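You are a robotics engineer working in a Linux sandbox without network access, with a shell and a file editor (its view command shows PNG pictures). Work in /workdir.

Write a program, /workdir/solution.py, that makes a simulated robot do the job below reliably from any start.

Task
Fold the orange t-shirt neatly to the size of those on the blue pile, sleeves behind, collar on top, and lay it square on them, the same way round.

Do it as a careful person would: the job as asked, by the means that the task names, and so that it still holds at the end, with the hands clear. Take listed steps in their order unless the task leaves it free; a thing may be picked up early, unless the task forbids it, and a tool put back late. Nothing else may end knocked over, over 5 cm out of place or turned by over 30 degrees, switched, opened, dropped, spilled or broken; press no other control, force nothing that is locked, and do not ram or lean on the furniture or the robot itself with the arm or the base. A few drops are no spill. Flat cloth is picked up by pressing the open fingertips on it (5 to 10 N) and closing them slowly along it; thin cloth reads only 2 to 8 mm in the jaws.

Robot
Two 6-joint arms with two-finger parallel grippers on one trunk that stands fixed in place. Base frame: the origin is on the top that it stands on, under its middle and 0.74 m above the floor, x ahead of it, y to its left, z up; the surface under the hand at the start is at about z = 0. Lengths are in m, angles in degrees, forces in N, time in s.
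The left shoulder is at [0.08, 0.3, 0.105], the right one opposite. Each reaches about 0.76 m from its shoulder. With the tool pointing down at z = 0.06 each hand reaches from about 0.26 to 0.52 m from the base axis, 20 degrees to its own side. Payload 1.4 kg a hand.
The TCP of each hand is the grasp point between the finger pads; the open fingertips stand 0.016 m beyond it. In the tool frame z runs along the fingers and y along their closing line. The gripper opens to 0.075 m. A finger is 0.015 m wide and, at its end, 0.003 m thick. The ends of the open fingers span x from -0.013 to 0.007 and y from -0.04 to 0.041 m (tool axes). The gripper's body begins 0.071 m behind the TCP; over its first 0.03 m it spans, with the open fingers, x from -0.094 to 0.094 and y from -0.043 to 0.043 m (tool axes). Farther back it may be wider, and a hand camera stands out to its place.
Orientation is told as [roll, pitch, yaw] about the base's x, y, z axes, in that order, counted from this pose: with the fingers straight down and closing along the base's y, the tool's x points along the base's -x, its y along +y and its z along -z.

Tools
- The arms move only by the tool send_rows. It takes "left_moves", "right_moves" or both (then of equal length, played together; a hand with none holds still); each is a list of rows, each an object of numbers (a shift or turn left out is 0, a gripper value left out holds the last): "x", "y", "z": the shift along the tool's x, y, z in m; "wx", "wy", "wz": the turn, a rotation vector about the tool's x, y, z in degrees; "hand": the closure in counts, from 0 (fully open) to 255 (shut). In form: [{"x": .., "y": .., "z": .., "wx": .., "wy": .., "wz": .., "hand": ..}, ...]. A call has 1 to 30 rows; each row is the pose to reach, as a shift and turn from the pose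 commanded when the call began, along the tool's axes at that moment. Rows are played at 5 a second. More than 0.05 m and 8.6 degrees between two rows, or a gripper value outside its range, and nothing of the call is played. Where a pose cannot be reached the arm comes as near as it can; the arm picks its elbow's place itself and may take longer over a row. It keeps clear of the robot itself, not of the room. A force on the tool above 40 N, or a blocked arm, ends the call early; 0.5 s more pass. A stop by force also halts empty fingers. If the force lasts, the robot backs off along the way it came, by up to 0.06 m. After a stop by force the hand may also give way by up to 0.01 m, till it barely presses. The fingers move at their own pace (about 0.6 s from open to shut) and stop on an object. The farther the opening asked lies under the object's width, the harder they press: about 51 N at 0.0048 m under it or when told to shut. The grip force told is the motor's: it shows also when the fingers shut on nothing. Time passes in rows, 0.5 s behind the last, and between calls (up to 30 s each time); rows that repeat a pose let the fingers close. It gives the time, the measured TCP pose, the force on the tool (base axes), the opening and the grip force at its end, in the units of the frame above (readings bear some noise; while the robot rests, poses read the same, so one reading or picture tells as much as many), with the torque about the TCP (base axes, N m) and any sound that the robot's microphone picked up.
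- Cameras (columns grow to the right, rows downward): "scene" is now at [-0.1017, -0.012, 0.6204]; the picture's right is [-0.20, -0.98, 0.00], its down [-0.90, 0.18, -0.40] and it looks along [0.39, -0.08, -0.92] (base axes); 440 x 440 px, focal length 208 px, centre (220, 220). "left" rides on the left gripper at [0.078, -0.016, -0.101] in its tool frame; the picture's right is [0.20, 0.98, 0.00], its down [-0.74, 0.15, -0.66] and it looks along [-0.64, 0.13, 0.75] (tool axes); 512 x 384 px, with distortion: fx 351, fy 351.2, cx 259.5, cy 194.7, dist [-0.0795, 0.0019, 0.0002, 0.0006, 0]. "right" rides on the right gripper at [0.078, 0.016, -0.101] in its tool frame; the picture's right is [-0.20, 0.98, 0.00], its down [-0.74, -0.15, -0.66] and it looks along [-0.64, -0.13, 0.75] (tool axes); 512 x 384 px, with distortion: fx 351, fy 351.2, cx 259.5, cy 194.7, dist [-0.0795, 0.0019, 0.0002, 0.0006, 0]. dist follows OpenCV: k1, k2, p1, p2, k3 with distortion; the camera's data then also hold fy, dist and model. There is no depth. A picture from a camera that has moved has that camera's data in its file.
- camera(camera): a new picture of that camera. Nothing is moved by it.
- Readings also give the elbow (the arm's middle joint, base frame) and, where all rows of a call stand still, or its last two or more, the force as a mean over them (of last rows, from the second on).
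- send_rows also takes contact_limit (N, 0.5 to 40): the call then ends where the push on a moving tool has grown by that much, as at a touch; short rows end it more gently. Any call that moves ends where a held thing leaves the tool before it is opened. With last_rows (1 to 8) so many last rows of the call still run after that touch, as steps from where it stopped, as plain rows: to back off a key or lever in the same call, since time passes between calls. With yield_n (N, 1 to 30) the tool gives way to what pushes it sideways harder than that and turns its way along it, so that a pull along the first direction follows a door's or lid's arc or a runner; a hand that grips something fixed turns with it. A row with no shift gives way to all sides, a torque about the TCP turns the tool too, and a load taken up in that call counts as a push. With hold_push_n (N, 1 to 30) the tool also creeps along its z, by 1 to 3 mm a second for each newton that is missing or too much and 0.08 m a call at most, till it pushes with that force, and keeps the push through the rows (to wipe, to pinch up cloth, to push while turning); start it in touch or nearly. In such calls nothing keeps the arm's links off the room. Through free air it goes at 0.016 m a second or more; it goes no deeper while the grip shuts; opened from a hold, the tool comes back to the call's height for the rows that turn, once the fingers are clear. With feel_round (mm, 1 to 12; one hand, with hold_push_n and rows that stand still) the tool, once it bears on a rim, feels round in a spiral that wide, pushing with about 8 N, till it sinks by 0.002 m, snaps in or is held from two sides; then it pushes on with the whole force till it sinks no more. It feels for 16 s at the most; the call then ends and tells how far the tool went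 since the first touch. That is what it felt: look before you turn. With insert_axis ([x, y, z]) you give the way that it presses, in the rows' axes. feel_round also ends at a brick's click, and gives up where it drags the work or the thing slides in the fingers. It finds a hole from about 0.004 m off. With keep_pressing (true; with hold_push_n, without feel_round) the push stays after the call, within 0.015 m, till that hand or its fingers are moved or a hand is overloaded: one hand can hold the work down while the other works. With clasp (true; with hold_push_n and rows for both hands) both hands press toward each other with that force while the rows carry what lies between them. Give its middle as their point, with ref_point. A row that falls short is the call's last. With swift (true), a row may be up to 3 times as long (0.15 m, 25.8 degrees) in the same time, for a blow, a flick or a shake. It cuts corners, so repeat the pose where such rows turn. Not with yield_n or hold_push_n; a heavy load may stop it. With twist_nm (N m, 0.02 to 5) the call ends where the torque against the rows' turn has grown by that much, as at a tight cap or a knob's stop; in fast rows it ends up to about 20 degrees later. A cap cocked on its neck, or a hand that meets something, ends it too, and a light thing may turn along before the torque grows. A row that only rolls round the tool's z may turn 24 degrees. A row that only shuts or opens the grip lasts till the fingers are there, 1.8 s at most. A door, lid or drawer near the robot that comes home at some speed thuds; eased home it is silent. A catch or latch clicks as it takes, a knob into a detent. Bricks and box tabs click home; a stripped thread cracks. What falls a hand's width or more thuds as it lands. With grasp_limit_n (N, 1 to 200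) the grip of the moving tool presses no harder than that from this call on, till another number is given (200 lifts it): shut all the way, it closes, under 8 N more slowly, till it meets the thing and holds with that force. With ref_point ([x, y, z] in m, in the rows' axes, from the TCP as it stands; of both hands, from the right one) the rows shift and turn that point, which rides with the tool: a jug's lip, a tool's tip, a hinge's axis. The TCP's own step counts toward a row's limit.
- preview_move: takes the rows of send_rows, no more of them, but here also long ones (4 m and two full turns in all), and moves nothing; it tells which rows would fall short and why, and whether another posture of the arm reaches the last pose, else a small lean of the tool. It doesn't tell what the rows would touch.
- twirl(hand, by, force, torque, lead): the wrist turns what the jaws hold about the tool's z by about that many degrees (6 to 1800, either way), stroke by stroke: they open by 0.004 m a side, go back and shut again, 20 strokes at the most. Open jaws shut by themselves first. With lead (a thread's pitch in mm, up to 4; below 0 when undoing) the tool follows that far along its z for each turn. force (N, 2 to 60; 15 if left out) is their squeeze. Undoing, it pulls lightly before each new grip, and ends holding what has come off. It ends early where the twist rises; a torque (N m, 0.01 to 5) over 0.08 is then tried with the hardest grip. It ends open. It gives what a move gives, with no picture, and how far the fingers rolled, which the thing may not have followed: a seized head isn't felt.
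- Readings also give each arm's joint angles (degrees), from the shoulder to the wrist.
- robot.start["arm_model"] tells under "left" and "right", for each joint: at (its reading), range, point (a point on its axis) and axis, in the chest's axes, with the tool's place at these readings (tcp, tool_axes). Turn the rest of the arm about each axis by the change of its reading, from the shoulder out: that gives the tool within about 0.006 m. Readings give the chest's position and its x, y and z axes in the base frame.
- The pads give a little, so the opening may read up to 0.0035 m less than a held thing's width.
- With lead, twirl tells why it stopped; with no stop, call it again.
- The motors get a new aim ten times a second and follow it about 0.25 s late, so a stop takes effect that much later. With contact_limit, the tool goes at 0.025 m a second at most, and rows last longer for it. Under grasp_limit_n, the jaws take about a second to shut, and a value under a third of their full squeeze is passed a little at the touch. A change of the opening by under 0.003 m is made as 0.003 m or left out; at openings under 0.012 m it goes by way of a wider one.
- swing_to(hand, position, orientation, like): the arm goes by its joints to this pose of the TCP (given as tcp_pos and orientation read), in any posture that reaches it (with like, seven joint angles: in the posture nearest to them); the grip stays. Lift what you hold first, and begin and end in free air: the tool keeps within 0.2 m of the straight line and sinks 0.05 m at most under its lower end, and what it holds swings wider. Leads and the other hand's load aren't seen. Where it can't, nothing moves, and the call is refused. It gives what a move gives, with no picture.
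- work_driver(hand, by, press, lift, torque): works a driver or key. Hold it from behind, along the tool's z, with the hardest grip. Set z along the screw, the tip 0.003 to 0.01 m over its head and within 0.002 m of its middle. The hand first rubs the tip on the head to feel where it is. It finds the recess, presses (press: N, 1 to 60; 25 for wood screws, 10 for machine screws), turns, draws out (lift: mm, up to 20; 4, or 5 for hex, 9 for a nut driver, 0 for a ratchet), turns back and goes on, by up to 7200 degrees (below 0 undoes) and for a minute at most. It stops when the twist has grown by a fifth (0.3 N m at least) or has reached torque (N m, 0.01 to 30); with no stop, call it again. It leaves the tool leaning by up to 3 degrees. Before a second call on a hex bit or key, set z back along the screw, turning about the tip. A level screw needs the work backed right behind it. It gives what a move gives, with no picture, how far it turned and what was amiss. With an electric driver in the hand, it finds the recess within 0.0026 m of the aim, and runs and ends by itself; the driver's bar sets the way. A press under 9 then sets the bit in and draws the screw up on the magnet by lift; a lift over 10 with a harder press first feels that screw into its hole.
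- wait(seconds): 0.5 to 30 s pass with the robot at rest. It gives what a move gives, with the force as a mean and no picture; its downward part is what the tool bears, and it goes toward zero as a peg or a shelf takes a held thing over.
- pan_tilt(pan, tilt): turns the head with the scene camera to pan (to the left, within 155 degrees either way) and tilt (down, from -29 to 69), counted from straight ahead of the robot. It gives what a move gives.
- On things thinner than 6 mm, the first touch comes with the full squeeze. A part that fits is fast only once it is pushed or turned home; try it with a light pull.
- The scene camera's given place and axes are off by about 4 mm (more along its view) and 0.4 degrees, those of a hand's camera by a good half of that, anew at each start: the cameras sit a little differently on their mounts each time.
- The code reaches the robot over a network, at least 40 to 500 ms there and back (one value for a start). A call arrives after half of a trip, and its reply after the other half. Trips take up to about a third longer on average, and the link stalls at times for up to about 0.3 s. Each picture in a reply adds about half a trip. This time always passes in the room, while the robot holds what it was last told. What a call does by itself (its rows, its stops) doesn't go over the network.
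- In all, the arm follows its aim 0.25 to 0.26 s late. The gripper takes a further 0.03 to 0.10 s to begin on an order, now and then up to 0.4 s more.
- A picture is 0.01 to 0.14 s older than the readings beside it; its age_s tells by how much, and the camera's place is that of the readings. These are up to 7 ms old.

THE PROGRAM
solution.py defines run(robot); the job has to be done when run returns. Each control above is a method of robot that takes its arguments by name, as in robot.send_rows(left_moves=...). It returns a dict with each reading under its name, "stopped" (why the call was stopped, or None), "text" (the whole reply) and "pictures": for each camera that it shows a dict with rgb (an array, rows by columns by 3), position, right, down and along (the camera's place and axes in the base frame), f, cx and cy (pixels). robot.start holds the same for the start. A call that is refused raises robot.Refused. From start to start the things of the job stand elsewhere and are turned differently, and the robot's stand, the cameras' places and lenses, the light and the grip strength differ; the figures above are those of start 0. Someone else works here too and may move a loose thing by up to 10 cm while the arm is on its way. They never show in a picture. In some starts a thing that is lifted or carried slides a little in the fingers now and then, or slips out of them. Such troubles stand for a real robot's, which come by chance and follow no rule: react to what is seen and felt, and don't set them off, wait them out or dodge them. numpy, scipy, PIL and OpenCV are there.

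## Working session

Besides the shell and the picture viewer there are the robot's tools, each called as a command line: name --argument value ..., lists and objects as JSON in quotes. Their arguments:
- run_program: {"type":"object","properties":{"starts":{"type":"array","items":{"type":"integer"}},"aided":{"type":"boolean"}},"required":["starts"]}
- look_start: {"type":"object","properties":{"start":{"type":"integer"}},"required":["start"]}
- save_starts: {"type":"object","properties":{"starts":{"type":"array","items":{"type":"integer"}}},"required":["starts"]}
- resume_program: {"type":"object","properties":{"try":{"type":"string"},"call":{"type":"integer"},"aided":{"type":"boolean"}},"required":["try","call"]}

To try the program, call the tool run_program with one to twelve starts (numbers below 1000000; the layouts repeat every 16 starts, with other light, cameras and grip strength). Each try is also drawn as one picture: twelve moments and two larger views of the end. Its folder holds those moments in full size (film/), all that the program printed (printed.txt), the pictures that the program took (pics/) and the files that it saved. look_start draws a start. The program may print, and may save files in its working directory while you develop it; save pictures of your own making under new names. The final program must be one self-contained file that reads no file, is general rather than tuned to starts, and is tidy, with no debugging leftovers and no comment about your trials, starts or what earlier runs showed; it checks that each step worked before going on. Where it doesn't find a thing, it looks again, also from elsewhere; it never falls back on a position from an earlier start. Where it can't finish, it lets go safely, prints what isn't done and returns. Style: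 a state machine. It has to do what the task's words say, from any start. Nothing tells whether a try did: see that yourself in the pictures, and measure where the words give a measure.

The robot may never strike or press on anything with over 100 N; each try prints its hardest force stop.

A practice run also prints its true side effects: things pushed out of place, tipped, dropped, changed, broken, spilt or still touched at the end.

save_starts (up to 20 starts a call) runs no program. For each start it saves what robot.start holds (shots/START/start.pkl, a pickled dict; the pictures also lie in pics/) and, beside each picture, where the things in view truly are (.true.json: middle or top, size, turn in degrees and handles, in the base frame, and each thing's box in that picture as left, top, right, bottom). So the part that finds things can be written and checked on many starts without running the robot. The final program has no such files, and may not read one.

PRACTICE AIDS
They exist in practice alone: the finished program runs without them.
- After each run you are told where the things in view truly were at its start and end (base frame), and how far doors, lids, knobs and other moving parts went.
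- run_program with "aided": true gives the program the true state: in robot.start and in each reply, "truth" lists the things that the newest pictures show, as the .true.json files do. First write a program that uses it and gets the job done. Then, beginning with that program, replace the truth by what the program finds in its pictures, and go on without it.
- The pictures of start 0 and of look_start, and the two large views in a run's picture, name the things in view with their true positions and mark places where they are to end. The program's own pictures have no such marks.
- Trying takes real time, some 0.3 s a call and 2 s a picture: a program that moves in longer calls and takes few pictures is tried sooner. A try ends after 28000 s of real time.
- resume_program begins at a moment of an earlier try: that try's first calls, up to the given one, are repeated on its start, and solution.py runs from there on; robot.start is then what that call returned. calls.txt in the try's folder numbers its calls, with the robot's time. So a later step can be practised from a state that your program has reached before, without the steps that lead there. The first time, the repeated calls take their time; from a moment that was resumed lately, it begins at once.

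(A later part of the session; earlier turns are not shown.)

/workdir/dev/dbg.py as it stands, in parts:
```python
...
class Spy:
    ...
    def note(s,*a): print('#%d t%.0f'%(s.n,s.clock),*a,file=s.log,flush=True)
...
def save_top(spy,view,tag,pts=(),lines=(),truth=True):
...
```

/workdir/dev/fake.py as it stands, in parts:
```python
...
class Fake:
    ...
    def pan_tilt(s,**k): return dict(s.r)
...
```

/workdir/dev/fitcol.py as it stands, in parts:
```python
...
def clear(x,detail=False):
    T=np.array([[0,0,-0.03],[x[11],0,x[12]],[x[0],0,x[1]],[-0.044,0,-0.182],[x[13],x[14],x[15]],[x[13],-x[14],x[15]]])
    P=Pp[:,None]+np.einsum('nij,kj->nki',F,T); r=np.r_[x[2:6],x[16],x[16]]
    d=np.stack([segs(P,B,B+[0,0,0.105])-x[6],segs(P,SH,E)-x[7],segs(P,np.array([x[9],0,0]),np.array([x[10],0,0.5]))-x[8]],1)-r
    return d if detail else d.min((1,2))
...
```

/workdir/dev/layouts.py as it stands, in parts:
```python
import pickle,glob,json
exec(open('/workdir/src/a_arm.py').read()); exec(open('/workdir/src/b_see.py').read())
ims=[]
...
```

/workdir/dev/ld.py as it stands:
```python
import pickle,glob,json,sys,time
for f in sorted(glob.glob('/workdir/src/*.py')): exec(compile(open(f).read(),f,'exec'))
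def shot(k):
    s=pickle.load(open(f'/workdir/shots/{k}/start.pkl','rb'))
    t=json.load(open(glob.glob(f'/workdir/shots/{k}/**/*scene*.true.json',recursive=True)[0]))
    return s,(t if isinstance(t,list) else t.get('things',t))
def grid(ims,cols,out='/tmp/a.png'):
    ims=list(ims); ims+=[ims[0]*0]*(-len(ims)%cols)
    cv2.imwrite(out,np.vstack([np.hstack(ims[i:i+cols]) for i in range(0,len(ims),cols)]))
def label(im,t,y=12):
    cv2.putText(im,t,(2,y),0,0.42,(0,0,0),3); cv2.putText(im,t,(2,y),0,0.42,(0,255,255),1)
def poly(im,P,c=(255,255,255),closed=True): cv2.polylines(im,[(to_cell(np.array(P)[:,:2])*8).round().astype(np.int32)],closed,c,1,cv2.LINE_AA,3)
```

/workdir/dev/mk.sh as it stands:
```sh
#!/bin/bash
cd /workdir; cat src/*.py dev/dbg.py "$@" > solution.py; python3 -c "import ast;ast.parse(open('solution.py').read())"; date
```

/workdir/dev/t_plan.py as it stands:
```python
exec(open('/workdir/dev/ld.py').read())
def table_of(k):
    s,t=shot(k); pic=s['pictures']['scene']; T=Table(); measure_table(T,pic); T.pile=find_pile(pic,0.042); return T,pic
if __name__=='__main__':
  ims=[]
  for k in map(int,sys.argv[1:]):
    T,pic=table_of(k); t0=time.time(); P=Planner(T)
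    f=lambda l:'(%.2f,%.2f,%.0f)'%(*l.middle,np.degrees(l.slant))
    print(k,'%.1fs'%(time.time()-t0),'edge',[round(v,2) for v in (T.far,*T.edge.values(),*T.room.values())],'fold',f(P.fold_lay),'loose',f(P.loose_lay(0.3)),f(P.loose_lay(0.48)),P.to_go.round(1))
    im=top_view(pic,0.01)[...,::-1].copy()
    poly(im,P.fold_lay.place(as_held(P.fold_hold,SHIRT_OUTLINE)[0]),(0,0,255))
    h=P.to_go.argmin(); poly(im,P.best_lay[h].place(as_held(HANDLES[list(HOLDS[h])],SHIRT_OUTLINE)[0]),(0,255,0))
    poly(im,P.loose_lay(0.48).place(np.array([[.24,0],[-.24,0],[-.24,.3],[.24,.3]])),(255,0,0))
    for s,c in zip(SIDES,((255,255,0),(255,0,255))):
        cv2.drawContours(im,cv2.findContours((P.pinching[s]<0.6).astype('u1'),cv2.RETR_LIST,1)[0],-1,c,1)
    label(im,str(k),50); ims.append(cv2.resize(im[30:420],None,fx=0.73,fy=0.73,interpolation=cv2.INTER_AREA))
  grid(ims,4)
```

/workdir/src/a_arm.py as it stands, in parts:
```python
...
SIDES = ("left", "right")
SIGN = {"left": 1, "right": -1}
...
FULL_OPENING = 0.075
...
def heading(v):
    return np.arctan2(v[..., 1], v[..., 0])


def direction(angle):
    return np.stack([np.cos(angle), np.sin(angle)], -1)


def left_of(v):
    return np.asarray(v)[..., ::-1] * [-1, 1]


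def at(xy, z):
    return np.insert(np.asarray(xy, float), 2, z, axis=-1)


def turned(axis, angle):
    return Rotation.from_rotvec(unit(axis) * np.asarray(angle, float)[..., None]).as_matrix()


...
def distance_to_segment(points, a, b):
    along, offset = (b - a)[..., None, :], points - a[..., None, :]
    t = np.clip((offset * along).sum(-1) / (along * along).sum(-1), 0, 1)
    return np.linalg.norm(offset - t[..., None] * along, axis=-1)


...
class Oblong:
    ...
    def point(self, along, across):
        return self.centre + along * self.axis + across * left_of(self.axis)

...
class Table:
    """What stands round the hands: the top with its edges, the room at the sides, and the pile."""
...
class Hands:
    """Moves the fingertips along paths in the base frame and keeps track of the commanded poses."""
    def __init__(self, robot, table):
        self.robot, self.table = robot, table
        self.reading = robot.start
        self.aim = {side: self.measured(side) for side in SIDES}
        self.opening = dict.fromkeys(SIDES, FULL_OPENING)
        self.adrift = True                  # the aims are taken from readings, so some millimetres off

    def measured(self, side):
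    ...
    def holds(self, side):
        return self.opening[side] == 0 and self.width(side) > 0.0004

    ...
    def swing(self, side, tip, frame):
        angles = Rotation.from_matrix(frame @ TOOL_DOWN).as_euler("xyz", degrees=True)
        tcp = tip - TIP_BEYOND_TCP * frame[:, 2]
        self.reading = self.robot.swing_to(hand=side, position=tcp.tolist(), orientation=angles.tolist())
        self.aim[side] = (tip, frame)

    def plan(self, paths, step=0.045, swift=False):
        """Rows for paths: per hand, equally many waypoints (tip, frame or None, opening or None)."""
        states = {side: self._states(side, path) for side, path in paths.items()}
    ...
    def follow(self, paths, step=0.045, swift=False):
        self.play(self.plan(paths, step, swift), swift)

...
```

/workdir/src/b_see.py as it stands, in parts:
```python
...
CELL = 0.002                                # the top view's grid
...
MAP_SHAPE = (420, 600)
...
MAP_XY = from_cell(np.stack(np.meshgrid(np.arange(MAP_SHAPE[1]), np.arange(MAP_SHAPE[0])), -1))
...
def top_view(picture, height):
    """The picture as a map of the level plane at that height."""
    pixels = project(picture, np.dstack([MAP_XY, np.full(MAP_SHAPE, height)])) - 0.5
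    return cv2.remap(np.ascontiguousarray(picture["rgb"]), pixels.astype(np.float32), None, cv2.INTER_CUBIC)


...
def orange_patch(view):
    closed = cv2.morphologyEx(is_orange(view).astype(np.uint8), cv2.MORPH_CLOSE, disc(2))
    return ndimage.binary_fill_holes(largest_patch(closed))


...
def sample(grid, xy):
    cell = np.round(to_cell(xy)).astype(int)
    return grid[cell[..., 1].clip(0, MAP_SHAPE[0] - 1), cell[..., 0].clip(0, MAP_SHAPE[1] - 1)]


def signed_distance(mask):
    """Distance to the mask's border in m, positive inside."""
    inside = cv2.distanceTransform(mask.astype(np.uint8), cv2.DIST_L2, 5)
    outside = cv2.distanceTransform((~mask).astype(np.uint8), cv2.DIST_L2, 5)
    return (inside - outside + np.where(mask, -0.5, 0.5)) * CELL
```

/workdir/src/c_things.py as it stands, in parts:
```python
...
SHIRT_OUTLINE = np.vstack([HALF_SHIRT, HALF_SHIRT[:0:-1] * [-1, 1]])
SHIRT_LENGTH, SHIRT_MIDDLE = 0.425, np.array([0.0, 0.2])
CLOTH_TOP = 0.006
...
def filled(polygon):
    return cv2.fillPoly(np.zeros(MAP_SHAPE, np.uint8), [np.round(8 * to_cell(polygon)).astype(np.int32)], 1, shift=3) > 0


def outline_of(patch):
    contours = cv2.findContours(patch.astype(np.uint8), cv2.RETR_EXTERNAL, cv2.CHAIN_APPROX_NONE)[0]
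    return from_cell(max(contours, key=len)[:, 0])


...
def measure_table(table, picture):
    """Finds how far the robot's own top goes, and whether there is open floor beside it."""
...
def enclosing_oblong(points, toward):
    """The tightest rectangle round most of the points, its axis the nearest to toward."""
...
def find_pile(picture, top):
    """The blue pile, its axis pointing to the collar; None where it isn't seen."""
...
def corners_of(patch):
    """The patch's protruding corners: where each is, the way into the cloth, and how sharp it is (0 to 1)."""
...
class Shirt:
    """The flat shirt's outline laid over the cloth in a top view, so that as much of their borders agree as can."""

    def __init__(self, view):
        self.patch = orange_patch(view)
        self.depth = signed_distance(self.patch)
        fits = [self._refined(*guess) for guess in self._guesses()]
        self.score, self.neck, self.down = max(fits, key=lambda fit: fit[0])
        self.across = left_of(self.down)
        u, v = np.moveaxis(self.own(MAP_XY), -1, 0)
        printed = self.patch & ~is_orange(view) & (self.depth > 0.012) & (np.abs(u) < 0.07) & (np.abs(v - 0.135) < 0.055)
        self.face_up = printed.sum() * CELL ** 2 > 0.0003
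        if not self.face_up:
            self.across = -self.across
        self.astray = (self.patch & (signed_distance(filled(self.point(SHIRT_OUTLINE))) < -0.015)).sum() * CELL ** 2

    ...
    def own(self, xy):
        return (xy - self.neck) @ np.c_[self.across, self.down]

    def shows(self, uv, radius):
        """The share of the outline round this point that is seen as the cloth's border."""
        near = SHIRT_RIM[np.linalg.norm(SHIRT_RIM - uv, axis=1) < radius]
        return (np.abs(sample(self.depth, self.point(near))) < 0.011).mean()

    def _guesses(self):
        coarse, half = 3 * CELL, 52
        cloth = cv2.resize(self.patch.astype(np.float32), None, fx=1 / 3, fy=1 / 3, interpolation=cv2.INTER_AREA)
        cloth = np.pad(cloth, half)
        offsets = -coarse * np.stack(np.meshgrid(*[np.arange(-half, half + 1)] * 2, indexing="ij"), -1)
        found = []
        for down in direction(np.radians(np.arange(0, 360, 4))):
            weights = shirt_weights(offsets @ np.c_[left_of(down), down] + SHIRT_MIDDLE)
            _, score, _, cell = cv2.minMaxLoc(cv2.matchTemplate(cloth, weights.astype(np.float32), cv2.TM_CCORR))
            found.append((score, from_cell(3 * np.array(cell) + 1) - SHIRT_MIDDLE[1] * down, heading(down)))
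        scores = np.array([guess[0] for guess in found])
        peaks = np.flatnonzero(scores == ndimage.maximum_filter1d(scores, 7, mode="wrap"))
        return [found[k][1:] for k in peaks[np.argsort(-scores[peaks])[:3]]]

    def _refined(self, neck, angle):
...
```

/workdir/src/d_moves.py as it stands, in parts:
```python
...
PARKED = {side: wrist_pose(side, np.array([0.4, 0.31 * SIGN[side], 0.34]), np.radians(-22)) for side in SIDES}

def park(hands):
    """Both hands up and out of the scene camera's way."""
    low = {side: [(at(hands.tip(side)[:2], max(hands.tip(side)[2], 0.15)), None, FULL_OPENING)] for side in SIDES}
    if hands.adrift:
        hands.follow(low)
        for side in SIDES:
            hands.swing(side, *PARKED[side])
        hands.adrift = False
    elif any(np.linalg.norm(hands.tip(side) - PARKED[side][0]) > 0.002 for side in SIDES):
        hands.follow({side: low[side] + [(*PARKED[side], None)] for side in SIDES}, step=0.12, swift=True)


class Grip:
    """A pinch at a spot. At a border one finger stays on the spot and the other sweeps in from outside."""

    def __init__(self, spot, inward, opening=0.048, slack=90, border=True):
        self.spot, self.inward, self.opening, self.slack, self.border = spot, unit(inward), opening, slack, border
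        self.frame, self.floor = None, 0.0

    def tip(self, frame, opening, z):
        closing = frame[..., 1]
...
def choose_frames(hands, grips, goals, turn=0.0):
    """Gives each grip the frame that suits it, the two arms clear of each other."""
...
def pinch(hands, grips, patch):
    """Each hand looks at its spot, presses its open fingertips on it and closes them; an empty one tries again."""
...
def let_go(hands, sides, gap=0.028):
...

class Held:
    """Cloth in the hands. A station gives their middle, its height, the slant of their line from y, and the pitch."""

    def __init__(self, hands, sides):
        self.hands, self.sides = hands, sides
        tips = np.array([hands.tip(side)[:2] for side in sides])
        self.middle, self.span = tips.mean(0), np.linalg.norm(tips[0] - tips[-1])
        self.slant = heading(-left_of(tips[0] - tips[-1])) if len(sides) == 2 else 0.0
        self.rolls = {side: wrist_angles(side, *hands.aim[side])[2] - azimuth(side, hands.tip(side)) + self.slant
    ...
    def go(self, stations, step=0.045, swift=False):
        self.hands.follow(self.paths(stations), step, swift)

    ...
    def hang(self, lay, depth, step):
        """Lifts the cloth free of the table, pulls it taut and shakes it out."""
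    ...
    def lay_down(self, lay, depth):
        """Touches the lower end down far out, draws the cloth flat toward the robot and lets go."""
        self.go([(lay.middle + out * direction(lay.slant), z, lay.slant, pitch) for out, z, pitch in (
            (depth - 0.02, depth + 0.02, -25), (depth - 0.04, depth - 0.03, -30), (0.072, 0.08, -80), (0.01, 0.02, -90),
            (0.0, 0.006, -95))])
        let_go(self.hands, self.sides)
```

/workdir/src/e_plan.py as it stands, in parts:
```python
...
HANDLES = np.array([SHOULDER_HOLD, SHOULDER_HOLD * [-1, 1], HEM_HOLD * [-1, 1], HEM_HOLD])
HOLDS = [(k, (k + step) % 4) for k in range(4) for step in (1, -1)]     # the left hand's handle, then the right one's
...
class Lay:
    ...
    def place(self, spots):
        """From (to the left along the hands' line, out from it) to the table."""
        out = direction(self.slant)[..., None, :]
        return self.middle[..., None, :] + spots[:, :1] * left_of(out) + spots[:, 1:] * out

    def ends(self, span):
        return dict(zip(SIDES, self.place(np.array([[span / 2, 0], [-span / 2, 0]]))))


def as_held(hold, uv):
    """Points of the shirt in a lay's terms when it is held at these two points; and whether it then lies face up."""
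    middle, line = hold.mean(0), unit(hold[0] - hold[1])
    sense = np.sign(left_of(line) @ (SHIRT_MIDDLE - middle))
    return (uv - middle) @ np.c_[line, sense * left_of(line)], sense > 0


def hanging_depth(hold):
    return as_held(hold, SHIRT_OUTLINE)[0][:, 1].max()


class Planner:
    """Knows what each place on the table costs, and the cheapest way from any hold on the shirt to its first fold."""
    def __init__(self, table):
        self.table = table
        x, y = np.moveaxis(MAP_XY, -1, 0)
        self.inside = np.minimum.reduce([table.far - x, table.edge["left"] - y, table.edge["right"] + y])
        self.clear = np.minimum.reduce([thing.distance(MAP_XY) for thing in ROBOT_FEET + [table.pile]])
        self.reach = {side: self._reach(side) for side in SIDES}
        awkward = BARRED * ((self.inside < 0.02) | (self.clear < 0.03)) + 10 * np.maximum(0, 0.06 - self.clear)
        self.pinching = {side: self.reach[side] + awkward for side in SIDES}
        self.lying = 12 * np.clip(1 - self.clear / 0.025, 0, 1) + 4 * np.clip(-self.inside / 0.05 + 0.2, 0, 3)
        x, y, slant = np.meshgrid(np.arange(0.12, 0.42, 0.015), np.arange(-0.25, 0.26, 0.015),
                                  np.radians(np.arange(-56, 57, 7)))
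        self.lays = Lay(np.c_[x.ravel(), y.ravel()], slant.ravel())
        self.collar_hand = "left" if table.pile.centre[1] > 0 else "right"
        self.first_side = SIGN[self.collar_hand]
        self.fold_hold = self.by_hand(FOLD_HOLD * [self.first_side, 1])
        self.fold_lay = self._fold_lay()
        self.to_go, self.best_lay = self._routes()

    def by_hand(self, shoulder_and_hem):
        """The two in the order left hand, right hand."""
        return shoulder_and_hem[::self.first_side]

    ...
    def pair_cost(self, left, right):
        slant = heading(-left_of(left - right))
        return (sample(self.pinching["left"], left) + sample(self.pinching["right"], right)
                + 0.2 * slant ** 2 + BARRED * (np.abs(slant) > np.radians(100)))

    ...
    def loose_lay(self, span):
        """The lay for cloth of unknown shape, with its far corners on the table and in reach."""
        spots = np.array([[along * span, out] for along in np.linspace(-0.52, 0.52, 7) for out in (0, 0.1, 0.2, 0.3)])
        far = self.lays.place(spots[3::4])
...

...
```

View /workdir/runs/026_start11/film.png

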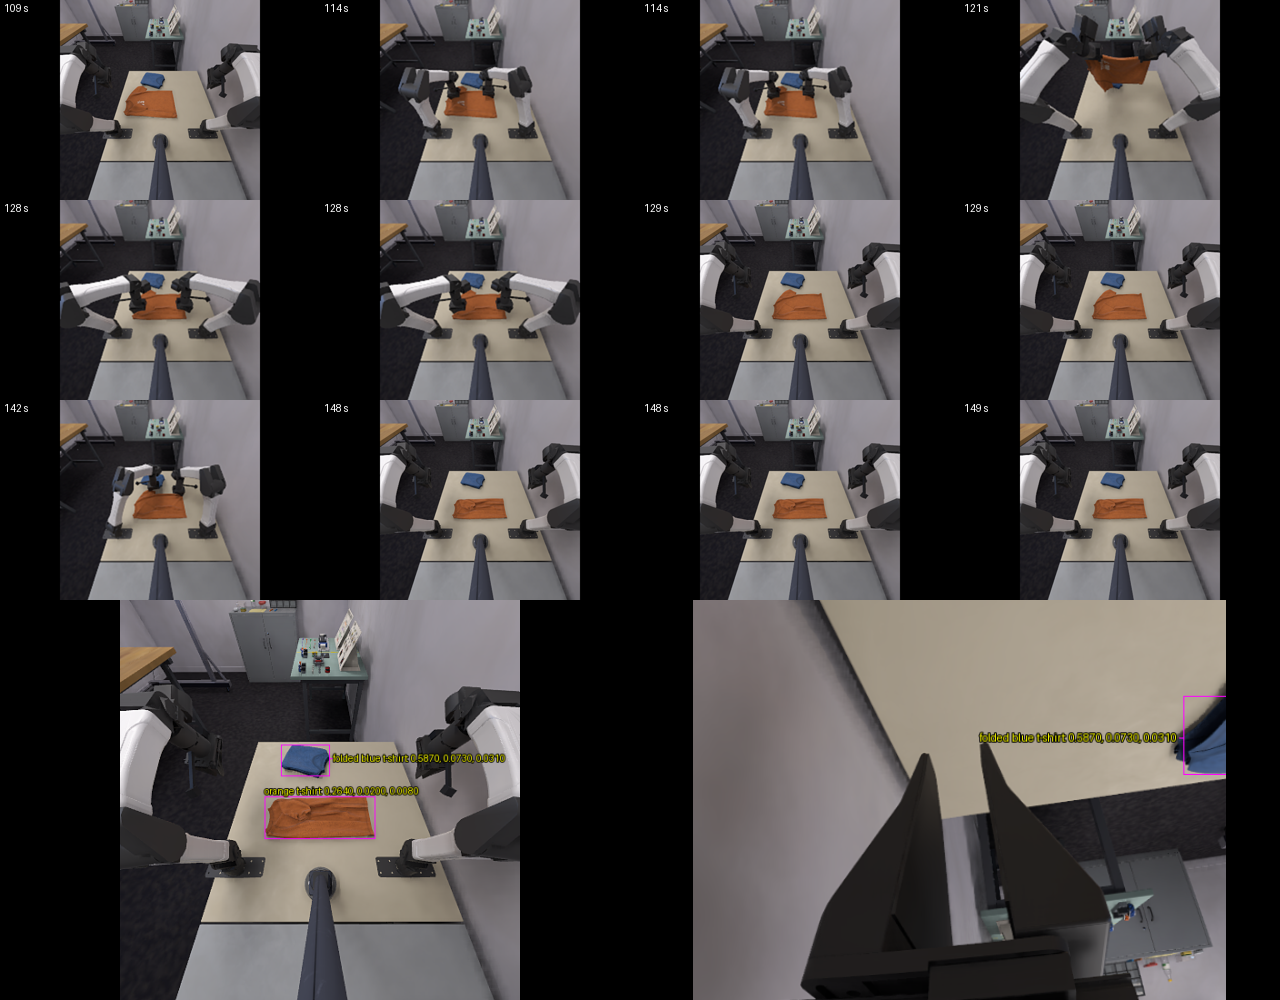

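```bash
cd /workdir; python3 - <<'E'
import re
p='src/c_things.py'; s=open(p).read()
s=s.replace('''    def __init__(self, view):
        self.patch = orange_patch(view)
        self.depth = signed_distance(self.patch)
        fits = [self._refined(*guess) for guess in self._guesses()]
''','''    def __init__(self, view, expected=None):
        self.patch = orange_patch(view)
        self.depth = signed_distance(self.patch)
        fits = [self._refined(*guess) for guess in self._guesses(expected)]
''')
s=s.replace('''    def _guesses(self):
''','''    def _guesses(self, expected):
''')
s=s.replace('''        for down in direction(np.radians(np.arange(0, 360, 4))):
''','''        angles = np.radians(np.arange(0, 360, 4)) if expected is None else heading(expected) + np.radians(np.arange(-12, 13, 3))
        for down in direction(angles):
''')
s=s.replace('''        self.face_up = printed.sum() * CELL ** 2 > 0.0003
''','''        self.face_up = expected is None and printed.sum() * CELL ** 2 > 0.0003
''')
open(p,'w').write(s)
p='src/d_moves.py'; s=open(p).read()
a=s.index('def park(hands)'); b=s.index('class Grip')
s=s[:a]+'''def park(hands, sides=SIDES):
    """Takes the hands up and out of the scene camera's way."""
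    sides = [side for side in sides if side in hands.adrift or np.linalg.norm(hands.tip(side) - PARKED[side][0]) > 0.002]
    up = {side: [(at(hands.tip(side)[:2], max(hands.tip(side)[2], 0.15)), None, FULL_OPENING)] for side in sides}
    if hands.adrift & set(sides):
        hands.follow(up)
        for side in sorted(sides, key=lambda side: -SIGN[side] * hands.tip(side)[1]):
            hands.swing(side, *PARKED[side])
    elif sides:
        hands.follow({side: up[side] + [(*PARKED[side], None)] for side in sides}, step=0.12, swift=True)


'''+s[b:]
open(p,'w').write(s)
p='src/a_arm.py'; s=open(p).read()
s=s.replace("self.adrift = True                  # the aims are taken from readings, so some millimetres off","self.adrift = set(SIDES)            # hands whose aims are taken from readings, so some millimetres off")
s=s.replace("        self.aim[side] = (tip, frame)\n\n    def plan","        self.aim[side] = (tip, frame)\n        self.adrift.discard(side)\n\n    def plan")
s=s.replace("self.adrift = True\n","self.adrift.update(rows)\n")
open(p,'w').write(s)
E
cat > src/f_job.py <<'E'


# ---------------------------------------------------------------- the job

STRIP_WIDTH = 0.185
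CORNER_BITE = 0.028
MOST_LAYS, MOST_TROUBLES = 14, 8


class Job:
    """The state machine: each state is a method that does one step and returns the next state."""

    def __init__(self, robot):
        self.robot, self.table = robot, Table()
        self.hands = Hands(robot, self.table)
        self.planner = self.shirt = self.grips = self.hold = None
        self.ends = []                      # where the hands last let go, and how surely each held a corner
        self.uses = np.zeros(len(HOLDS))
        self.lays = 0

    def look(self):
        """A top view with the hands out of the way; notices when the pile has been moved."""
        park(self.hands)
        picture = self.hands.picture("scene")
        if self.planner is None:
            measure_table(self.table, picture)
        pile = find_pile(picture, self.table.pile_top)
        if pile is not None and (self.planner is None or pile.length * pile.width > 0.036
                                 and np.linalg.norm(pile.centre - self.table.pile.centre) > 0.02):
            self.table.pile = pile
            self.planner = Planner(self.table)
            self.robot.note("pile", pile.centre.round(3), np.degrees(heading(pile.axis)).round(), pile.length, pile.width, self.table.far, self.table.edge, self.table.room)  # DBG
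        return top_view(picture, CLOTH_TOP)

    def survey(self):
        self.robot.pan_tilt(pan=0, tilt=55)
        return self.assess

    def assess(self):
        """Chooses what to do with the shirt as it lies."""
        view = self.look()
        self.shirt = shirt = Shirt(view)
        corners = corners_of(shirt.patch)
        self.robot.note("FIT %.2f up %d astray %.4f" % (shirt.score, shirt.face_up, shirt.astray), [round(shirt.shows(uv, 0.05), 2) for uv in HANDLES])  # DBG
        self.lays += 1
        if self.ready_to_fold():
            state = self.fold_first_side
        elif shirt.score > 0.68 and self.choose_hold(corners):
            state = self.turn_over
        else:
            self.choose_corners(corners)
            state = self.spread
        save_top(self.robot, view, "%s_%.2f%s" % (state.__name__[:6], shirt.score, "U" if shirt.face_up else "D"), [g.spot for g in self.grips.values()], [shirt.point(SHIRT_OUTLINE)] if shirt.score > 0.6 else [])  # DBG
        return state if self.lays <= MOST_LAYS else None

    def ready_to_fold(self):
        shirt, hold = self.shirt, self.planner.fold_hold
        self.grips = {side: Grip(shirt.point(uv), shirt.across, opening=0.04, slack=15, border=False)
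                      for side, uv in zip(SIDES, hold)}
        return (shirt.face_up and shirt.score > 0.8 and min(shirt.shows(uv, 0.06) for uv in hold) > 0.75
                and self.planner.pair_cost(*shirt.point(hold)) < 3)

    def choose_hold(self, corners):
        """Picks two shoulders or hem corners that lead to the first fold soonest."""
        shirt, handles = self.shirt, []
        for uv in HANDLES:
            spot = shirt.point(uv)
            tip, inward, _ = min(corners, key=lambda corner: np.linalg.norm(corner[0] + CORNER_BITE * corner[1] - spot))
            if uv[1] < SHIRT_MIDDLE[1] and shirt.shows(uv, 0.045) > 0.7:
                handles.append(Grip(spot, shirt.down))
            elif np.linalg.norm(tip + CORNER_BITE * inward - spot) < 0.045:
                handles.append(Grip(tip + CORNER_BITE * inward, inward))
            else:
                handles.append(None)
        costs = self.planner.to_go + 0.7 * self.uses + [
            self.planner.pair_cost(handles[left].spot, handles[right].spot) if handles[left] and handles[right] else BARRED
            for left, right in HOLDS]
        self.hold = costs.argmin()
        self.grips = {side: handles[k] for side, k in zip(SIDES, HOLDS[self.hold])}
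        self.robot.note("holds", costs.round(1), HOLDS[self.hold])  # DBG
        return costs.min() < BARRED

    def choose_corners(self, corners):
        """Picks two points far apart that are likely corners of the shirt, or else one that a hand can get."""
        grips, trusts, fresh = [], [], []
        for tip, inward, sharpness in corners:
            grips.append(Grip(tip + CORNER_BITE * inward, inward))
            held = [trust for end, trust in self.ends if np.linalg.norm(tip - end) < 0.06]
            hung = distance_to_segment(tip, self.ends[0][0], self.ends[-1][0] + 1e-6)[0] if self.ends else 0.0
            trusts.append(held[0] if held else 0.5 * sharpness + 0.5 * min(hung / 0.25, 1))
            fresh.append(not held)
        merits = {(i, j): trusts[i] + trusts[j] + 2 * min(np.linalg.norm(left.spot - right.spot), 0.45)
                  - 0.5 * self.planner.pair_cost(left.spot, right.spot) - BARRED * (np.linalg.norm(left.spot - right.spot) < 0.1)
                  for i, left in enumerate(grips) for j, right in enumerate(grips) if fresh[i] or fresh[j]}
        best = max(merits, key=merits.get)
        self.robot.note("corners", [(g.spot.round(2).tolist(), round(t, 2)) for g, t in zip(grips, trusts)], best, round(merits[best], 2))  # DBG
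        if merits[best] > -2:
            chosen = dict(zip(SIDES, best))
        else:
            chosen = dict([max(((side, k) for side in SIDES for k in range(len(grips))),
                               key=lambda pick: trusts[pick[1]] - sample(self.planner.pinching[pick[0]], grips[pick[1]].spot))])
        self.grips = {side: grips[k] for side, k in chosen.items()}
        self.trusts = [trusts[k] for k in chosen.values()]

    def take(self, lay):
        """Pinches the cloth at the chosen grips, in a way that suits this lay."""
        spots = [grip.spot for grip in self.grips.values()]
        line = spots[0] - spots[-1]
        turn = lay.slant - heading(-left_of(line)) if line.any() else 0.0
        self.ends = []
        choose_frames(self.hands, self.grips, lay.ends(np.linalg.norm(line)), turn)
        pinch(self.hands, self.grips, self.shirt.patch)
        return Held(self.hands, tuple(self.grips))

    def spread(self):
        """Hangs the cloth up by two of its corners and lays it out."""
        held = self.take(self.planner.loose_lay(0.35))
        held.hang(self.planner.loose_lay(0.35), 0.45, 0.04)
        lay = self.planner.loose_lay(held.span)
        held.lay_down(lay, np.clip(0.62 - 0.55 * held.span, 0.36, 0.45))
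        self.ends = [(lay.ends(held.span)[side], max(trust, 0.9 * (held.span > 0.43)))
                     for side, trust in zip(held.sides, self.trusts)]
        return self.assess

    def turn_over(self):
        """Hangs the shirt up by shoulders or hem corners and lays it down flat."""
        self.uses[self.hold] += 1
        lay, depth = self.planner.best_lay[self.hold], hanging_depth(HANDLES[list(HOLDS[self.hold])])
        held = self.take(lay)
        held.hang(lay, depth, 0.012)
        held.lay_down(lay, depth)
        self.ends = [(end, 0.9) for end in lay.ends(held.span).values()]
        return self.assess

    def fold_first_side(self):
        """Hangs the shirt up by the first fold's line and lays it face down, that side on its back."""
        lay, depth = self.planner.fold_lay, hanging_depth(self.planner.fold_hold)
        held = self.take(lay)
        held.hang(lay, depth, 0.008)
        held.lay_down(lay, depth)
        return self.fold_second_side

    def fold_second_side(self):
        """Takes the far sleeve and hem corner and turns that side over."""
        view, planner = self.look(), self.planner
        shirt = Shirt(view, -planner.first_side * left_of(direction(planner.fold_lay.slant)))
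        u, v = (shirt.own(outline_of(shirt.patch)) * [planner.first_side, 1]).T
        on_edge = (u > 0.04) & (v > 0.06) & (v < 0.39)
        slope, offset = np.polyfit(v[on_edge], u[on_edge], 1)
        edge = offset + slope * np.array([0.05, 0.41])
        line = shirt.point(np.c_[planner.first_side * (edge - edge.mean() - STRIP_WIDTH / 2), [0.05, 0.41]])
        inward = planner.first_side * shirt.across
        line += 0.5 * (edge.mean() - STRIP_WIDTH / 2) * inward
        sleeve, hem = np.argmax(-u - (v > 0.22)), np.argmax(v - u)
        spots = shirt.point(np.array([[u[sleeve] + 0.028, v[sleeve]], [u[hem] + 0.02, v[hem] - 0.014]]) * [planner.first_side, 1])
        self.robot.note("FOLD1 fit %.2f" % shirt.score, "edge", edge.round(3), "dev %.3f" % np.abs(u - offset - slope * v)[on_edge].max(), "sleeve", u[sleeve], v[sleeve], "hem", u[hem], v[hem])  # DBG
        save_top(self.robot, view, "second_%.2f" % shirt.score, spots, [shirt.point(SHIRT_OUTLINE), line])  # DBG
        if np.abs(edge - STRIP_WIDTH / 2).max() > 0.03 or u[hem] > -0.13 or v[hem] < 0.39:
            return self.assess
        grips = {side: Grip(spot, inward, opening=0.04, slack=25) for side, spot in zip(SIDES, planner.by_hand(spots))}
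        reach = {side: distance_to_segment(grip.spot, *(line + [[-1], [1]] * (line[1] - line[0])))[0] for side, grip in grips.items()}
        choose_frames(self.hands, grips, {side: grip.spot + 2 * reach[side] * inward for side, grip in grips.items()})
        pinch(self.hands, grips, shirt.patch)
        fold_over(self.hands, inward, reach)
        return self.inspect_strip

    def inspect_strip(self):
        view = self.look()
        patch = orange_patch(view)
        strip = enclosing_oblong(MAP_XY[patch][::3], self.planner.first_side * left_of(direction(self.planner.fold_lay.slant)))
        self.robot.note("STRIP", strip.centre.round(3), np.degrees(heading(strip.axis)).round(), "%.3f x %.3f fill %.2f" % (strip.length, strip.width, patch.sum() * CELL ** 2 / strip.length / strip.width))  # DBG
        save_top(self.robot, view, "strip", [], [[strip.point(a * strip.length / 2, b * strip.width / 2) for a, b in ((1, 1), (1, -1), (-1, -1), (-1, 1), (1, 1))]])  # DBG
        return None

    def recover(self):
        """Lays down what the hands hold and opens them."""
        hands = self.hands
        holding = tuple(side for side in SIDES if hands.holds(side))
        height = max((hands.tip(side)[2] for side in holding), default=0)
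        try:
            if height > 0.15:
                park(hands, [side for side in SIDES if side not in holding])
                held = Held(hands, holding)
                held.lay_down(self.planner.loose_lay(held.span), np.clip(height, 0.25, 0.42))
        finally:
            hands.follow({side: [(hands.tip(side) + [0, 0, 0.003], None, FULL_OPENING)] * 3 for side in SIDES})
        self.ends = []
        return self.assess


def run(robot):
    robot = Spy(robot)  # DBG
    job = Job(robot)
    state, troubles = job.survey, 0
    while state is not None and troubles < MOST_TROUBLES:
        robot.note("STATE", state.__name__)  # DBG
        if robot.clock > TIME_CAP: break  # DBG
        try:
            state = state()
        except (Trouble, robot.r.Refused) as trouble:
            robot.note("TROUBLE", trouble)  # DBG
            print(f"{state.__name__}: {trouble}")
            state, troubles = job.recover, troubles + 1
        except Exception:  # DBG
            robot.note("EXC", traceback.format_exc()); print("EXC"); break  # DBG
E
python3 - <<'E'
p='/workdir/src/d_moves.py'; s=open(p).read()
a=s.index('class Held')
s=s[:a]+'''def fold_over(hands, inward, reach):
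    """Carries each pinched edge in an arc over a line that lies reach inward of it, and lets go."""
    paths = {}
    for side, radius in reach.items():
        spot, frame, radius = hands.tip(side)[:2], hands.aim[side][1], radius - 0.004
        lean = np.radians(30) if radius < 0.08 else 0.0
        paths[side] = [(at(spot + radius * (1 - np.cos(angle)) * inward, 0.012 + 0.8 * radius * np.sin(angle)),
                        turned(at(left_of(inward), 0), lean * angle / np.pi) @ frame, None)
                       for angle in np.radians(np.arange(30, 181, 30))]
    hands.follow(paths, step=0.03)
    let_go(hands, reach)


'''+s[a:]
open(p,'w').write(s)
E
echo "TIME_CAP=230" > dev/cap.py; dev/mk.sh dev/cap.py; time python3 dev/fake.py 11; grep -E "^#|Trouble|Error" /tmp/fk_start11/log.txt | cut -c1-250 | head -50
```

```text
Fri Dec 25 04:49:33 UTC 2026
spread: the shirt is no longer where it was seen
spread: the shirt is no longer where it was seen
spread: the shirt is no longer where it was seen
spread: the shirt is no longer where it was seen
spread: the shirt is no longer where it was seen
spread: the shirt is no longer where it was seen
spread: the shirt is no longer where it was seen
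spread: the shirt is no longer where it was seen
11 clock 46
#0 t0 STATE survey
#1 t0 STATE assess
#5 t1 pile [0.591 0.069] -106.0 0.22236057689648012 0.17109846532033712 0.7 {'left': np.float64(0.364), 'right': np.float64(0.43000000000000005)} {'left': np.float64(0.45399999999999996), 'right': np.float64(0.42000000000000004)}
#5 t1 FIT 0.31 up 0 astray 0.0000 [np.float64(1.0), np.float64(0.0), np.float64(0.0), np.float64(0.0)]
#5 t1 corners [([0.24, 0.11], np.float32(0.32)), ([0.17, 0.13], np.float32(0.22)), ([0.12, 0.1], np.float32(0.22)), ([0.08, 0.06], np.float32(0.36)), ([0.13, -0.03], np.float32(0.4)), ([0.25, 0.06], np.float32(0.14))] (0, 4) 1.0
#5 t1 STATE spread
#8 t4 shift left [0. 0.] fit 0.00 lag [-0.  0.  0.]
#8 t4 TROUBLE the shirt is no longer where it was seen
#8 t4 STATE recover
#9 t5 STATE assess
#11 t7 FIT 0.31 up 0 astray 0.0000 [np.float64(1.0), np.float64(0.0), np.float64(0.0), np.float64(0.0)]
#11 t7 corners [([0.24, 0.11], np.float32(0.32)), ([0.17, 0.13], np.float32(0.22)), ([0.12, 0.1], np.float32(0.22)), ([0.08, 0.06], np.float32(0.36)), ([0.13, -0.03], np.float32(0.4)), ([0.25, 0.06], np.float32(0.14))] (0, 4) 1.0
#11 t7 STATE spread
#14 t10 shift left [0. 0.] fit 0.00 lag [-0.  0.  0.]
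#14 t10 TROUBLE the shirt is no longer where it was seen
#14 t10 STATE recover
#15 t11 STATE assess
#17 t13 FIT 0.31 up 0 astray 0.0000 [np.float64(1.0), np.float64(0.0), np.float64(0.0), np.float64(0.0)]
#17 t13 corners [([0.24, 0.11], np.float32(0.32)), ([0.17, 0.13], np.float32(0.22)), ([0.12, 0.1], np.float32(0.22)), ([0.08, 0.06], np.float32(0.36)), ([0.13, -0.03], np.float32(0.4)), ([0.25, 0.06], np.float32(0.14))] (0, 4) 1.0
#17 t13 STATE spread
#20 t16 shift left [0. 0.] fit 0.00 lag [-0.  0.  0.]
#20 t16 TROUBLE the shirt is no longer where it was seen
#20 t16 STATE recover
#21 t17 STATE assess
#23 t19 FIT 0.31 up 0 astray 0.0000 [np.float64(1.0), np.float64(0.0), np.float64(0.0), np.float64(0.0)]
#23 t19 corners [([0.24, 0.11], np.float32(0.32)), ([0.17, 0.13], np.float32(0.22)), ([0.12, 0.1], np.float32(0.22)), ([0.08, 0.06], np.float32(0.36)), ([0.13, -0.03], np.float32(0.4)), ([0.25, 0.06], np.float32(0.14))] (0, 4) 1.0
#23 t19 STATE spread
#26 t22 shift left [0. 0.] fit 0.00 lag [-0.  0.  0.]
#26 t22 TROUBLE the shirt is no longer where it was seen
#26 t22 STATE recover
#27 t23 STATE assess
#29 t25 FIT 0.31 up 0 astray 0.0000 [np.float64(1.0), np.float64(0.0), np.float64(0.0), np.float64(0.0)]
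#29 t25 corners [([0.24, 0.11], np.float32(0.32)), ([0.17, 0.13], np.float32(0.22)), ([0.12, 0.1], np.float32(0.22)), ([0.08, 0.06], np.float32(0.36)), ([0.13, -0.03], np.float32(0.4)), ([0.25, 0.06], np.float32(0.14))] (0, 4) 1.0
#29 t25 STATE spread
#32 t28 shift left [0. 0.] fit 0.00 lag [-0.  0.  0.]
#32 t28 TROUBLE the shirt is no longer where it was seen
#32 t28 STATE recover
#33 t29 STATE assess
#35 t31 FIT 0.31 up 0 astray 0.0000 [np.float64(1.0), np.float64(0.0), np.float64(0.0), np.float64(0.0)]
#35 t31 corners [([0.24, 0.11], np.float32(0.32)), ([0.17, 0.13], np.float32(0.22)), ([0.12, 0.1], np.float32(0.22)), ([0.08, 0.06], np.float32(0.36)), ([0.13, -0.03], np.float32(0.4)), ([0.25, 0.06], np.float32(0.14))] (0, 4) 1.0
#35 t31 STATE spread
#38 t34 shift left [0. 0.] fit 0.00 lag [-0.  0.  0.]
#38 t34 TROUBLE the shirt is no longer where it was seen
#38 t34 STATE recover
#39 t35 STATE assess
#41 t37 FIT 0.31 up 0 astray 0.0000 [np.float64(1.0), np.float64(0.0), np.float64(0.0), np.float64(0.0)]
#41 t37 corners [([0.24, 0.11], np.float32(0.32)), ([0.17, 0.13], np.float32(0.22)), ([0.12, 0.1], np.float32(0.22)), ([0.08, 0.06], np.float32(0.36)), ([0.13, -0.03], np.float32(0.4)), ([0.25, 0.06], np.float32(0.14))] (0, 4) 1.0
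#41 t37 STATE spread
#44 t40 shift left [0. 0.] fit 0.00 lag [-0.  0.  0.]
#44 t40 TROUBLE the shirt is no longer where it was seen
real	0m11.211s
user	0m11.326s
sys	0m0.843s
```

```bash
cd /workdir; sed -i 's/np.arange(-0.25, 0.26, 0.015)/np.arange(-0.3, 0.31, 0.015)/' src/e_plan.py
cat > dev/dry.py <<'E'
# dry run with an ideal shirt: checks that every planned move is within reach
import sys,os
sys.path.insert(0,'/workdir/dev')
from fake import Fake
exec(open('/workdir/dev/ld.py').read()); exec(open('/workdir/dev/dbg.py').read())
TIME_CAP=600
aim_by_sight=lambda *a:None
real_look=Job.look; real_lay=Held.lay_down; real_fold=fold_over
W={}
def draw(P,up):
    v=np.full(MAP_SHAPE+(3,),170,np.uint8); v[filled(P)]=(200,90,40)
    if up is not None: v[filled(up)]=(230,230,230)
    return v
def look(self):
    v=real_look(self); W['job']=self
    return W.get('view',v)
PRINT=np.array([[-.02,.12],[.02,.12],[.02,.15],[-.02,.15]])
def lay(self,l,d):
    real_lay(self,l,d); J=W['job']; st=sys._getframe(1).f_code.co_name
    O=SHIRT_OUTLINE
    if st=='spread': hold=HANDLES[list(HOLDS[W['h']])]
    elif st=='turn_over': hold=HANDLES[list(HOLDS[J.hold])]
    else: hold=J.planner.fold_hold; O=O.copy(); O[:,0]=J.planner.first_side*np.minimum(O[:,0]*J.planner.first_side,0.095)
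    P,up=as_held(hold,O); W['view']=draw(l.place(P),l.place(as_held(hold,PRINT)[0]) if up else None); W['l']=l
Held.lay_down=lay; Job.look=look
def fold(h,i,r):
    real_fold(h,i,r); J=W['job']; O=SHIRT_OUTLINE.copy(); O[:,0]=O[:,0].clip(-.0925,.0925); W['view']=draw(W['l'].place(as_held(J.planner.fold_hold,O)[0]),None)
fold_over=fold
for a in sys.argv[1:]:
    st,h=(a.split(':')+['0'])[:2]; W.clear(); W['h']=int(h)
    os.makedirs(f'/tmp/fk_start{st}',exist_ok=True); os.chdir(f'/tmp/fk_start{st}'); os.system('rm -f *.jpg *.pkl')
    f=Fake(int(st)); t0=time.process_time(); run(f)
    print(a,'clock',round(f.r['clock']),'cpu %.0f'%(time.process_time()-t0),' '.join(l.split()[-1][:6] for l in open('log.txt') if 'STATE' in l and 'assess' not in l),flush=True)
E
(python3 dev/dry.py 0:0 1:1 2:2 3:3 4:4 5:5 6:6 7:7 > /tmp/d1.txt 2>&1 &  python3 dev/dry.py 8:0 9:1 10:2 11:3 12:4 13:5 14:6 15:7 > /tmp/d2.txt 2>&1; wait); cat /tmp/d1.txt /tmp/d2.txt | cut -c1-200
```

```text
turn_over: the right hand cannot reach [ 0.315 -0.409  0.05 ]
recover: the left hand cannot reach [0.372 0.368 0.006]
turn_over: the right hand cannot reach [ 0.315 -0.409  0.05 ]
recover: the left hand cannot reach [0.372 0.368 0.006]
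turn_over: the right hand cannot reach [ 0.315 -0.409  0.05 ]
recover: the left hand cannot reach [0.372 0.368 0.006]
turn_over: the right hand cannot reach [ 0.315 -0.409  0.05 ]
recover: the left hand cannot reach [0.372 0.368 0.006]
0:0 clock 165 cpu 10 survey spread turn_o recove recove turn_o recove recove turn_o recove recove turn_o recove
turn_over: the right hand cannot reach [ 0.211 -0.234  0.43 ]
fold_first_side: the right hand cannot reach [0.059 0.022 0.02 ]
fold_first_side: the right hand cannot reach [0.059 0.022 0.02 ]
fold_first_side: the right hand cannot reach [0.059 0.022 0.02 ]
fold_first_side: the right hand cannot reach [0.059 0.022 0.02 ]
fold_first_side: the right hand cannot reach [0.059 0.022 0.02 ]
fold_first_side: the right hand cannot reach [0.059 0.022 0.02 ]
1:1 clock 557 cpu 24 survey spread turn_o recove turn_o fold_f recove turn_o fold_f recove turn_o fold_f recove turn_o fold_f recove turn_o fold_f recove turn_o fold_f recove
turn_over: the right hand cannot reach [ 0.193 -0.248  0.425]
turn_over: the left hand cannot reach [0.244 0.458 0.006]
turn_over: the left hand cannot reach [0.244 0.458 0.006]
turn_over: the left hand cannot reach [0.244 0.458 0.006]
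turn_over: the left hand cannot reach [0.244 0.458 0.006]
turn_over: the left hand cannot reach [0.244 0.458 0.006]
turn_over: the left hand cannot reach [0.244 0.458 0.006]
turn_over: the left hand cannot reach [0.244 0.458 0.006]
2:2 clock 341 cpu 18 survey spread turn_o recove turn_o recove turn_o recove turn_o recove turn_o recove turn_o recove turn_o recove turn_o
turn_over: the left hand cannot reach [0.54  0.516 0.385]
turn_over: the left hand cannot reach [0.269 0.502 0.02 ]
turn_over: the left hand cannot reach [0.269 0.502 0.02 ]
turn_over: the left hand cannot reach [0.269 0.502 0.02 ]
turn_over: the left hand cannot reach [0.269 0.502 0.02 ]
turn_over: the left hand cannot reach [0.269 0.502 0.02 ]
turn_over: the left hand cannot reach [0.269 0.502 0.02 ]
turn_over: the left hand cannot reach [0.269 0.502 0.02 ]
3:3 clock 339 cpu 14 survey spread turn_o recove turn_o recove turn_o recove turn_o recove turn_o recove turn_o recove turn_o recove turn_o
turn_over: the right hand cannot reach [ 0.204 -0.365  0.385]
4:4 clock 176 cpu 9 survey spread turn_o recove turn_o fold_f fold_s inspec
turn_over: the left hand cannot reach [0.477 0.415 0.244]
turn_over: the left hand cannot reach [0.477 0.414 0.244]
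turn_over: the left hand cannot reach [0.477 0.414 0.244]
turn_over: the left hand cannot reach [0.477 0.414 0.244]
turn_over: the left hand cannot reach [0.477 0.414 0.244]
turn_over: the left hand cannot reach [0.477 0.414 0.244]
turn_over: the left hand cannot reach [0.477 0.414 0.244]
turn_over: the left hand cannot reach [0.477 0.414 0.244]
5:5 clock 328 cpu 17 survey spread turn_o recove turn_o recove turn_o recove turn_o recove turn_o recove turn_o recove turn_o recove turn_o
fold_first_side: the left hand cannot reach [0.349 0.405 0.02 ]
fold_first_side: the left hand cannot reach [0.349 0.405 0.02 ]
fold_first_side: the left hand cannot reach [0.349 0.405 0.02 ]
fold_first_side: the left hand cannot reach [0.349 0.405 0.02 ]
fold_first_side: the left hand cannot reach [0.349 0.405 0.02 ]
fold_first_side: the left hand cannot reach [0.349 0.405 0.02 ]
fold_first_side: the left hand cannot reach [0.349 0.405 0.02 ]
6:6 clock 576 cpu 21 survey spread fold_f recove turn_o fold_f recove turn_o fold_f recove turn_o fold_f recove turn_o fold_f recove turn_o fold_f recove turn_o fold_f recove
turn_over: the right hand cannot reach [ 0.205 -0.247  0.432]
7:7 clock 174 cpu 11 survey spread turn_o recove turn_o fold_f fold_s inspec
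8:0 clock 324 cpu 28 survey spread spread spread spread spread spread spread spread spread spread spread spread spread spread
turn_over: the right hand cannot reach [ 0.199 -0.221  0.43 ]
turn_over: the right hand cannot reach [ 0.199 -0.221  0.43 ]
turn_over: the arms would come too near each other
turn_over: the right hand cannot reach [ 0.027 -0.037  0.113]
turn_over: the arms would come too near each other
9:1 clock 450 cpu 26 survey spread turn_o turn_o recove spread turn_o turn_o recove spread turn_o recove turn_o turn_o recove spread turn_o recove turn_o turn_o
turn_over: the left hand cannot reach [0.433 0.471 0.385]
turn_over: the left hand cannot reach [0.433 0.471 0.385]
turn_over: the left hand cannot reach [0.433 0.471 0.385]
turn_over: the left hand cannot reach [0.433 0.471 0.385]
turn_over: the left hand cannot reach [0.433 0.471 0.385]
turn_over: the left hand cannot reach [0.433 0.471 0.385]
turn_over: the left hand cannot reach [0.433 0.471 0.385]
10:2 clock 497 cpu 24 survey spread turn_o recove spread turn_o recove spread turn_o recove spread turn_o recove spread turn_o recove spread turn_o recove spread turn_o recove
turn_over: the right hand cannot reach [ 0.209 -0.331  0.391]
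turn_over: the left hand cannot reach [0.116 0.248 0.006]
turn_over: the left hand cannot reach [0.116 0.248 0.006]
turn_over: the left hand cannot reach [0.116 0.248 0.006]
turn_over: the left hand cannot reach [0.116 0.248 0.006]
turn_over: the left hand cannot reach [0.116 0.248 0.006]
turn_over: the left hand cannot reach [0.116 0.248 0.006]
turn_over: the left hand cannot reach [0.116 0.248 0.006]
11:3 clock 332 cpu 14 survey spread turn_o recove turn_o recove turn_o recove turn_o recove turn_o recove turn_o recove turn_o recove turn_o
12:4 clock 129 cpu 9 survey spread turn_o fold_f fold_s inspec
turn_over: the right hand cannot reach [ 0.17  -0.232  0.433]
turn_over: the right hand cannot reach [ 0.17  -0.232  0.433]
turn_over: the right hand cannot reach [ 0.17  -0.232  0.433]
turn_over: the right hand cannot reach [ 0.17  -0.232  0.433]
turn_over: the right hand cannot reach [ 0.17  -0.232  0.433]
turn_over: the right hand cannot reach [ 0.17  -0.232  0.433]
turn_over: the right hand cannot reach [ 0.17  -0.232  0.433]
13:5 clock 506 cpu 27 survey spread turn_o recove spread turn_o recove spread turn_o recove spread turn_o recove spread turn_o recove spread turn_o recove spread turn_o recove
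turn_over: the right hand cannot reach [0.086 0.011 0.006]
14:6 clock 177 cpu 11 survey spread turn_o recove turn_o fold_f fold_s inspec
turn_over: the right hand cannot reach [ 0.193 -0.248  0.425]
turn_over: the right hand cannot reach [ 0.193 -0.248  0.425]
turn_over: the right hand cannot reach [ 0.193 -0.248  0.425]
turn_over: the right hand cannot reach [ 0.193 -0.248  0.425]
turn_over: the right hand cannot reach [ 0.193 -0.248  0.425]
turn_over: the right hand cannot reach [ 0.193 -0.248  0.425]
turn_over: the right hand cannot reach [ 0.193 -0.248  0.425]
15:7 clock 479 cpu 31 survey spread turn_o recove spread turn_o recove spread turn_o recove spread turn_o recove spread turn_o recove spread turn_o recove spread turn_o recove
```

```bash
cd /workdir; python3 dev/t_plan.py 0 1 2 3 4 5 6 7 8 9 10 11 12 13 14 15 | sed 's/np.float64//g'
```

```text
0 3.3s edge [(0.7), (0.44), (0.4), (0.43), (0.39)] fold (0.26,-0.22,56) loose (0.20,-0.12,14) (0.23,-0.09,21) [2.7 2.3 1.2 2.8 2.4 4.2 3.8 3.5]
1 3.2s edge [(0.57), (0.5), (0.37), (0.49), (0.46)] fold (0.21,0.26,-35) loose (0.20,0.24,-7) (0.21,0.21,-7) [2.9 3.7 3.6 2.8 2.2 2.1 1.1 3.1]
2 3.3s edge [(0.63), (0.45), (0.42), (0.44), (0.41)] fold (0.24,0.24,-42) loose (0.20,0.20,-14) (0.27,0.26,-56) [2.9 3.7 3.5 2.8 2.1 2.1 1.1 3.1]
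3 3.2s edge [(0.57), (0.49), (0.37), (0.48), (0.46)] fold (0.21,0.27,-35) loose (0.20,0.24,-7) (0.23,0.15,-7) [3.4 4.4 4.3 2.8 2.8 2.2 1.1 3.8]
4 3.3s edge [(0.7), (0.44), (0.4), (0.43), (0.39)] fold (0.20,-0.07,21) loose (0.17,0.00,0) (0.21,-0.09,14) [2.3 2.1 1.  2.4 1.4 3.  2.7 2.4]
5 3.3s edge [(0.56), (0.41), (0.46), (0.4), (0.45)] fold (0.21,0.18,-21) loose (0.20,0.12,-14) (0.21,0.09,-7) [3.3 4.1 3.9 3.2 2.3 2.4 1.2 3.4]
6 3.3s edge [(0.57), (0.39), (0.47), (0.38), (0.56)] fold (0.21,0.17,-28) loose (0.15,0.00,0) (0.20,0.11,-7) [2.6 3.5 3.3 2.7 1.8 2.2 1.1 2.8]
7 3.3s edge [(0.57), (0.41), (0.47), (0.4), (0.46)] fold (0.20,0.08,-21) loose (0.17,0.00,0) (0.21,0.09,-7) [2.3 3.  2.8 2.4 1.4 2.1 1.1 2.3]
8 3.3s edge [(0.57), (0.49), (0.36), (0.48), (0.45)] fold (0.15,0.29,-21) loose (0.20,0.24,-7) (0.26,-0.04,14) [4.5 4.9 4.9 3.5 3.2 3.2 1.6 4.8]
9 3.3s edge [(0.52), (0.46), (0.41), (0.45), (0.4)] fold (0.18,0.23,-21) loose (0.18,0.20,-14) (0.20,0.15,-7) [4.9 4.9 4.8 5.4 3.1 3.1 1.6 4.3]
10 3.3s edge [(0.5), (0.46), (0.37), (0.45), (0.46)] fold (0.17,0.21,-14) loose (0.18,0.18,-14) (0.17,0.14,-7) [4.8 4.9 4.8 5.6 3.  2.9 1.5 4.3]
11 3.3s edge [(0.7), (0.36), (0.43), (0.45), (0.42)] fold (0.23,-0.16,35) loose (0.15,0.00,0) (0.17,0.11,-14) [2.6 2.3 1.1 2.7 1.9 3.7 3.3 3. ]
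12 3.3s edge [(0.7), (0.45), (0.4), (0.44), (0.39)] fold (0.23,-0.10,28) loose (0.17,0.00,0) (0.21,-0.07,7) [2.3 2.1 1.  2.4 1.4 3.  2.7 2.3]
13 3.4s edge [(0.46), (0.39), (0.47), (0.38), (0.56)] fold (0.14,0.09,-14) loose (0.14,-0.01,7) (0.17,0.11,-14) [3.9 4.4 4.2 4.9 2.2 4.  1.7 3.8]
14 3.3s edge [(0.7), (0.44), (0.41), (0.43), (0.4)] fold (0.24,-0.13,28) loose (0.20,-0.06,7) (0.26,-0.13,28) [2.5 2.1 1.  2.7 2.2 3.9 3.6 3.1]
15 3.3s edge [(0.53), (0.46), (0.42), (0.45), (0.41)] fold (0.18,0.20,-21) loose (0.20,0.20,-14) (0.18,0.12,-7) [3.7 4.5 4.3 4.  2.7 2.3 1.2 3.7]
```

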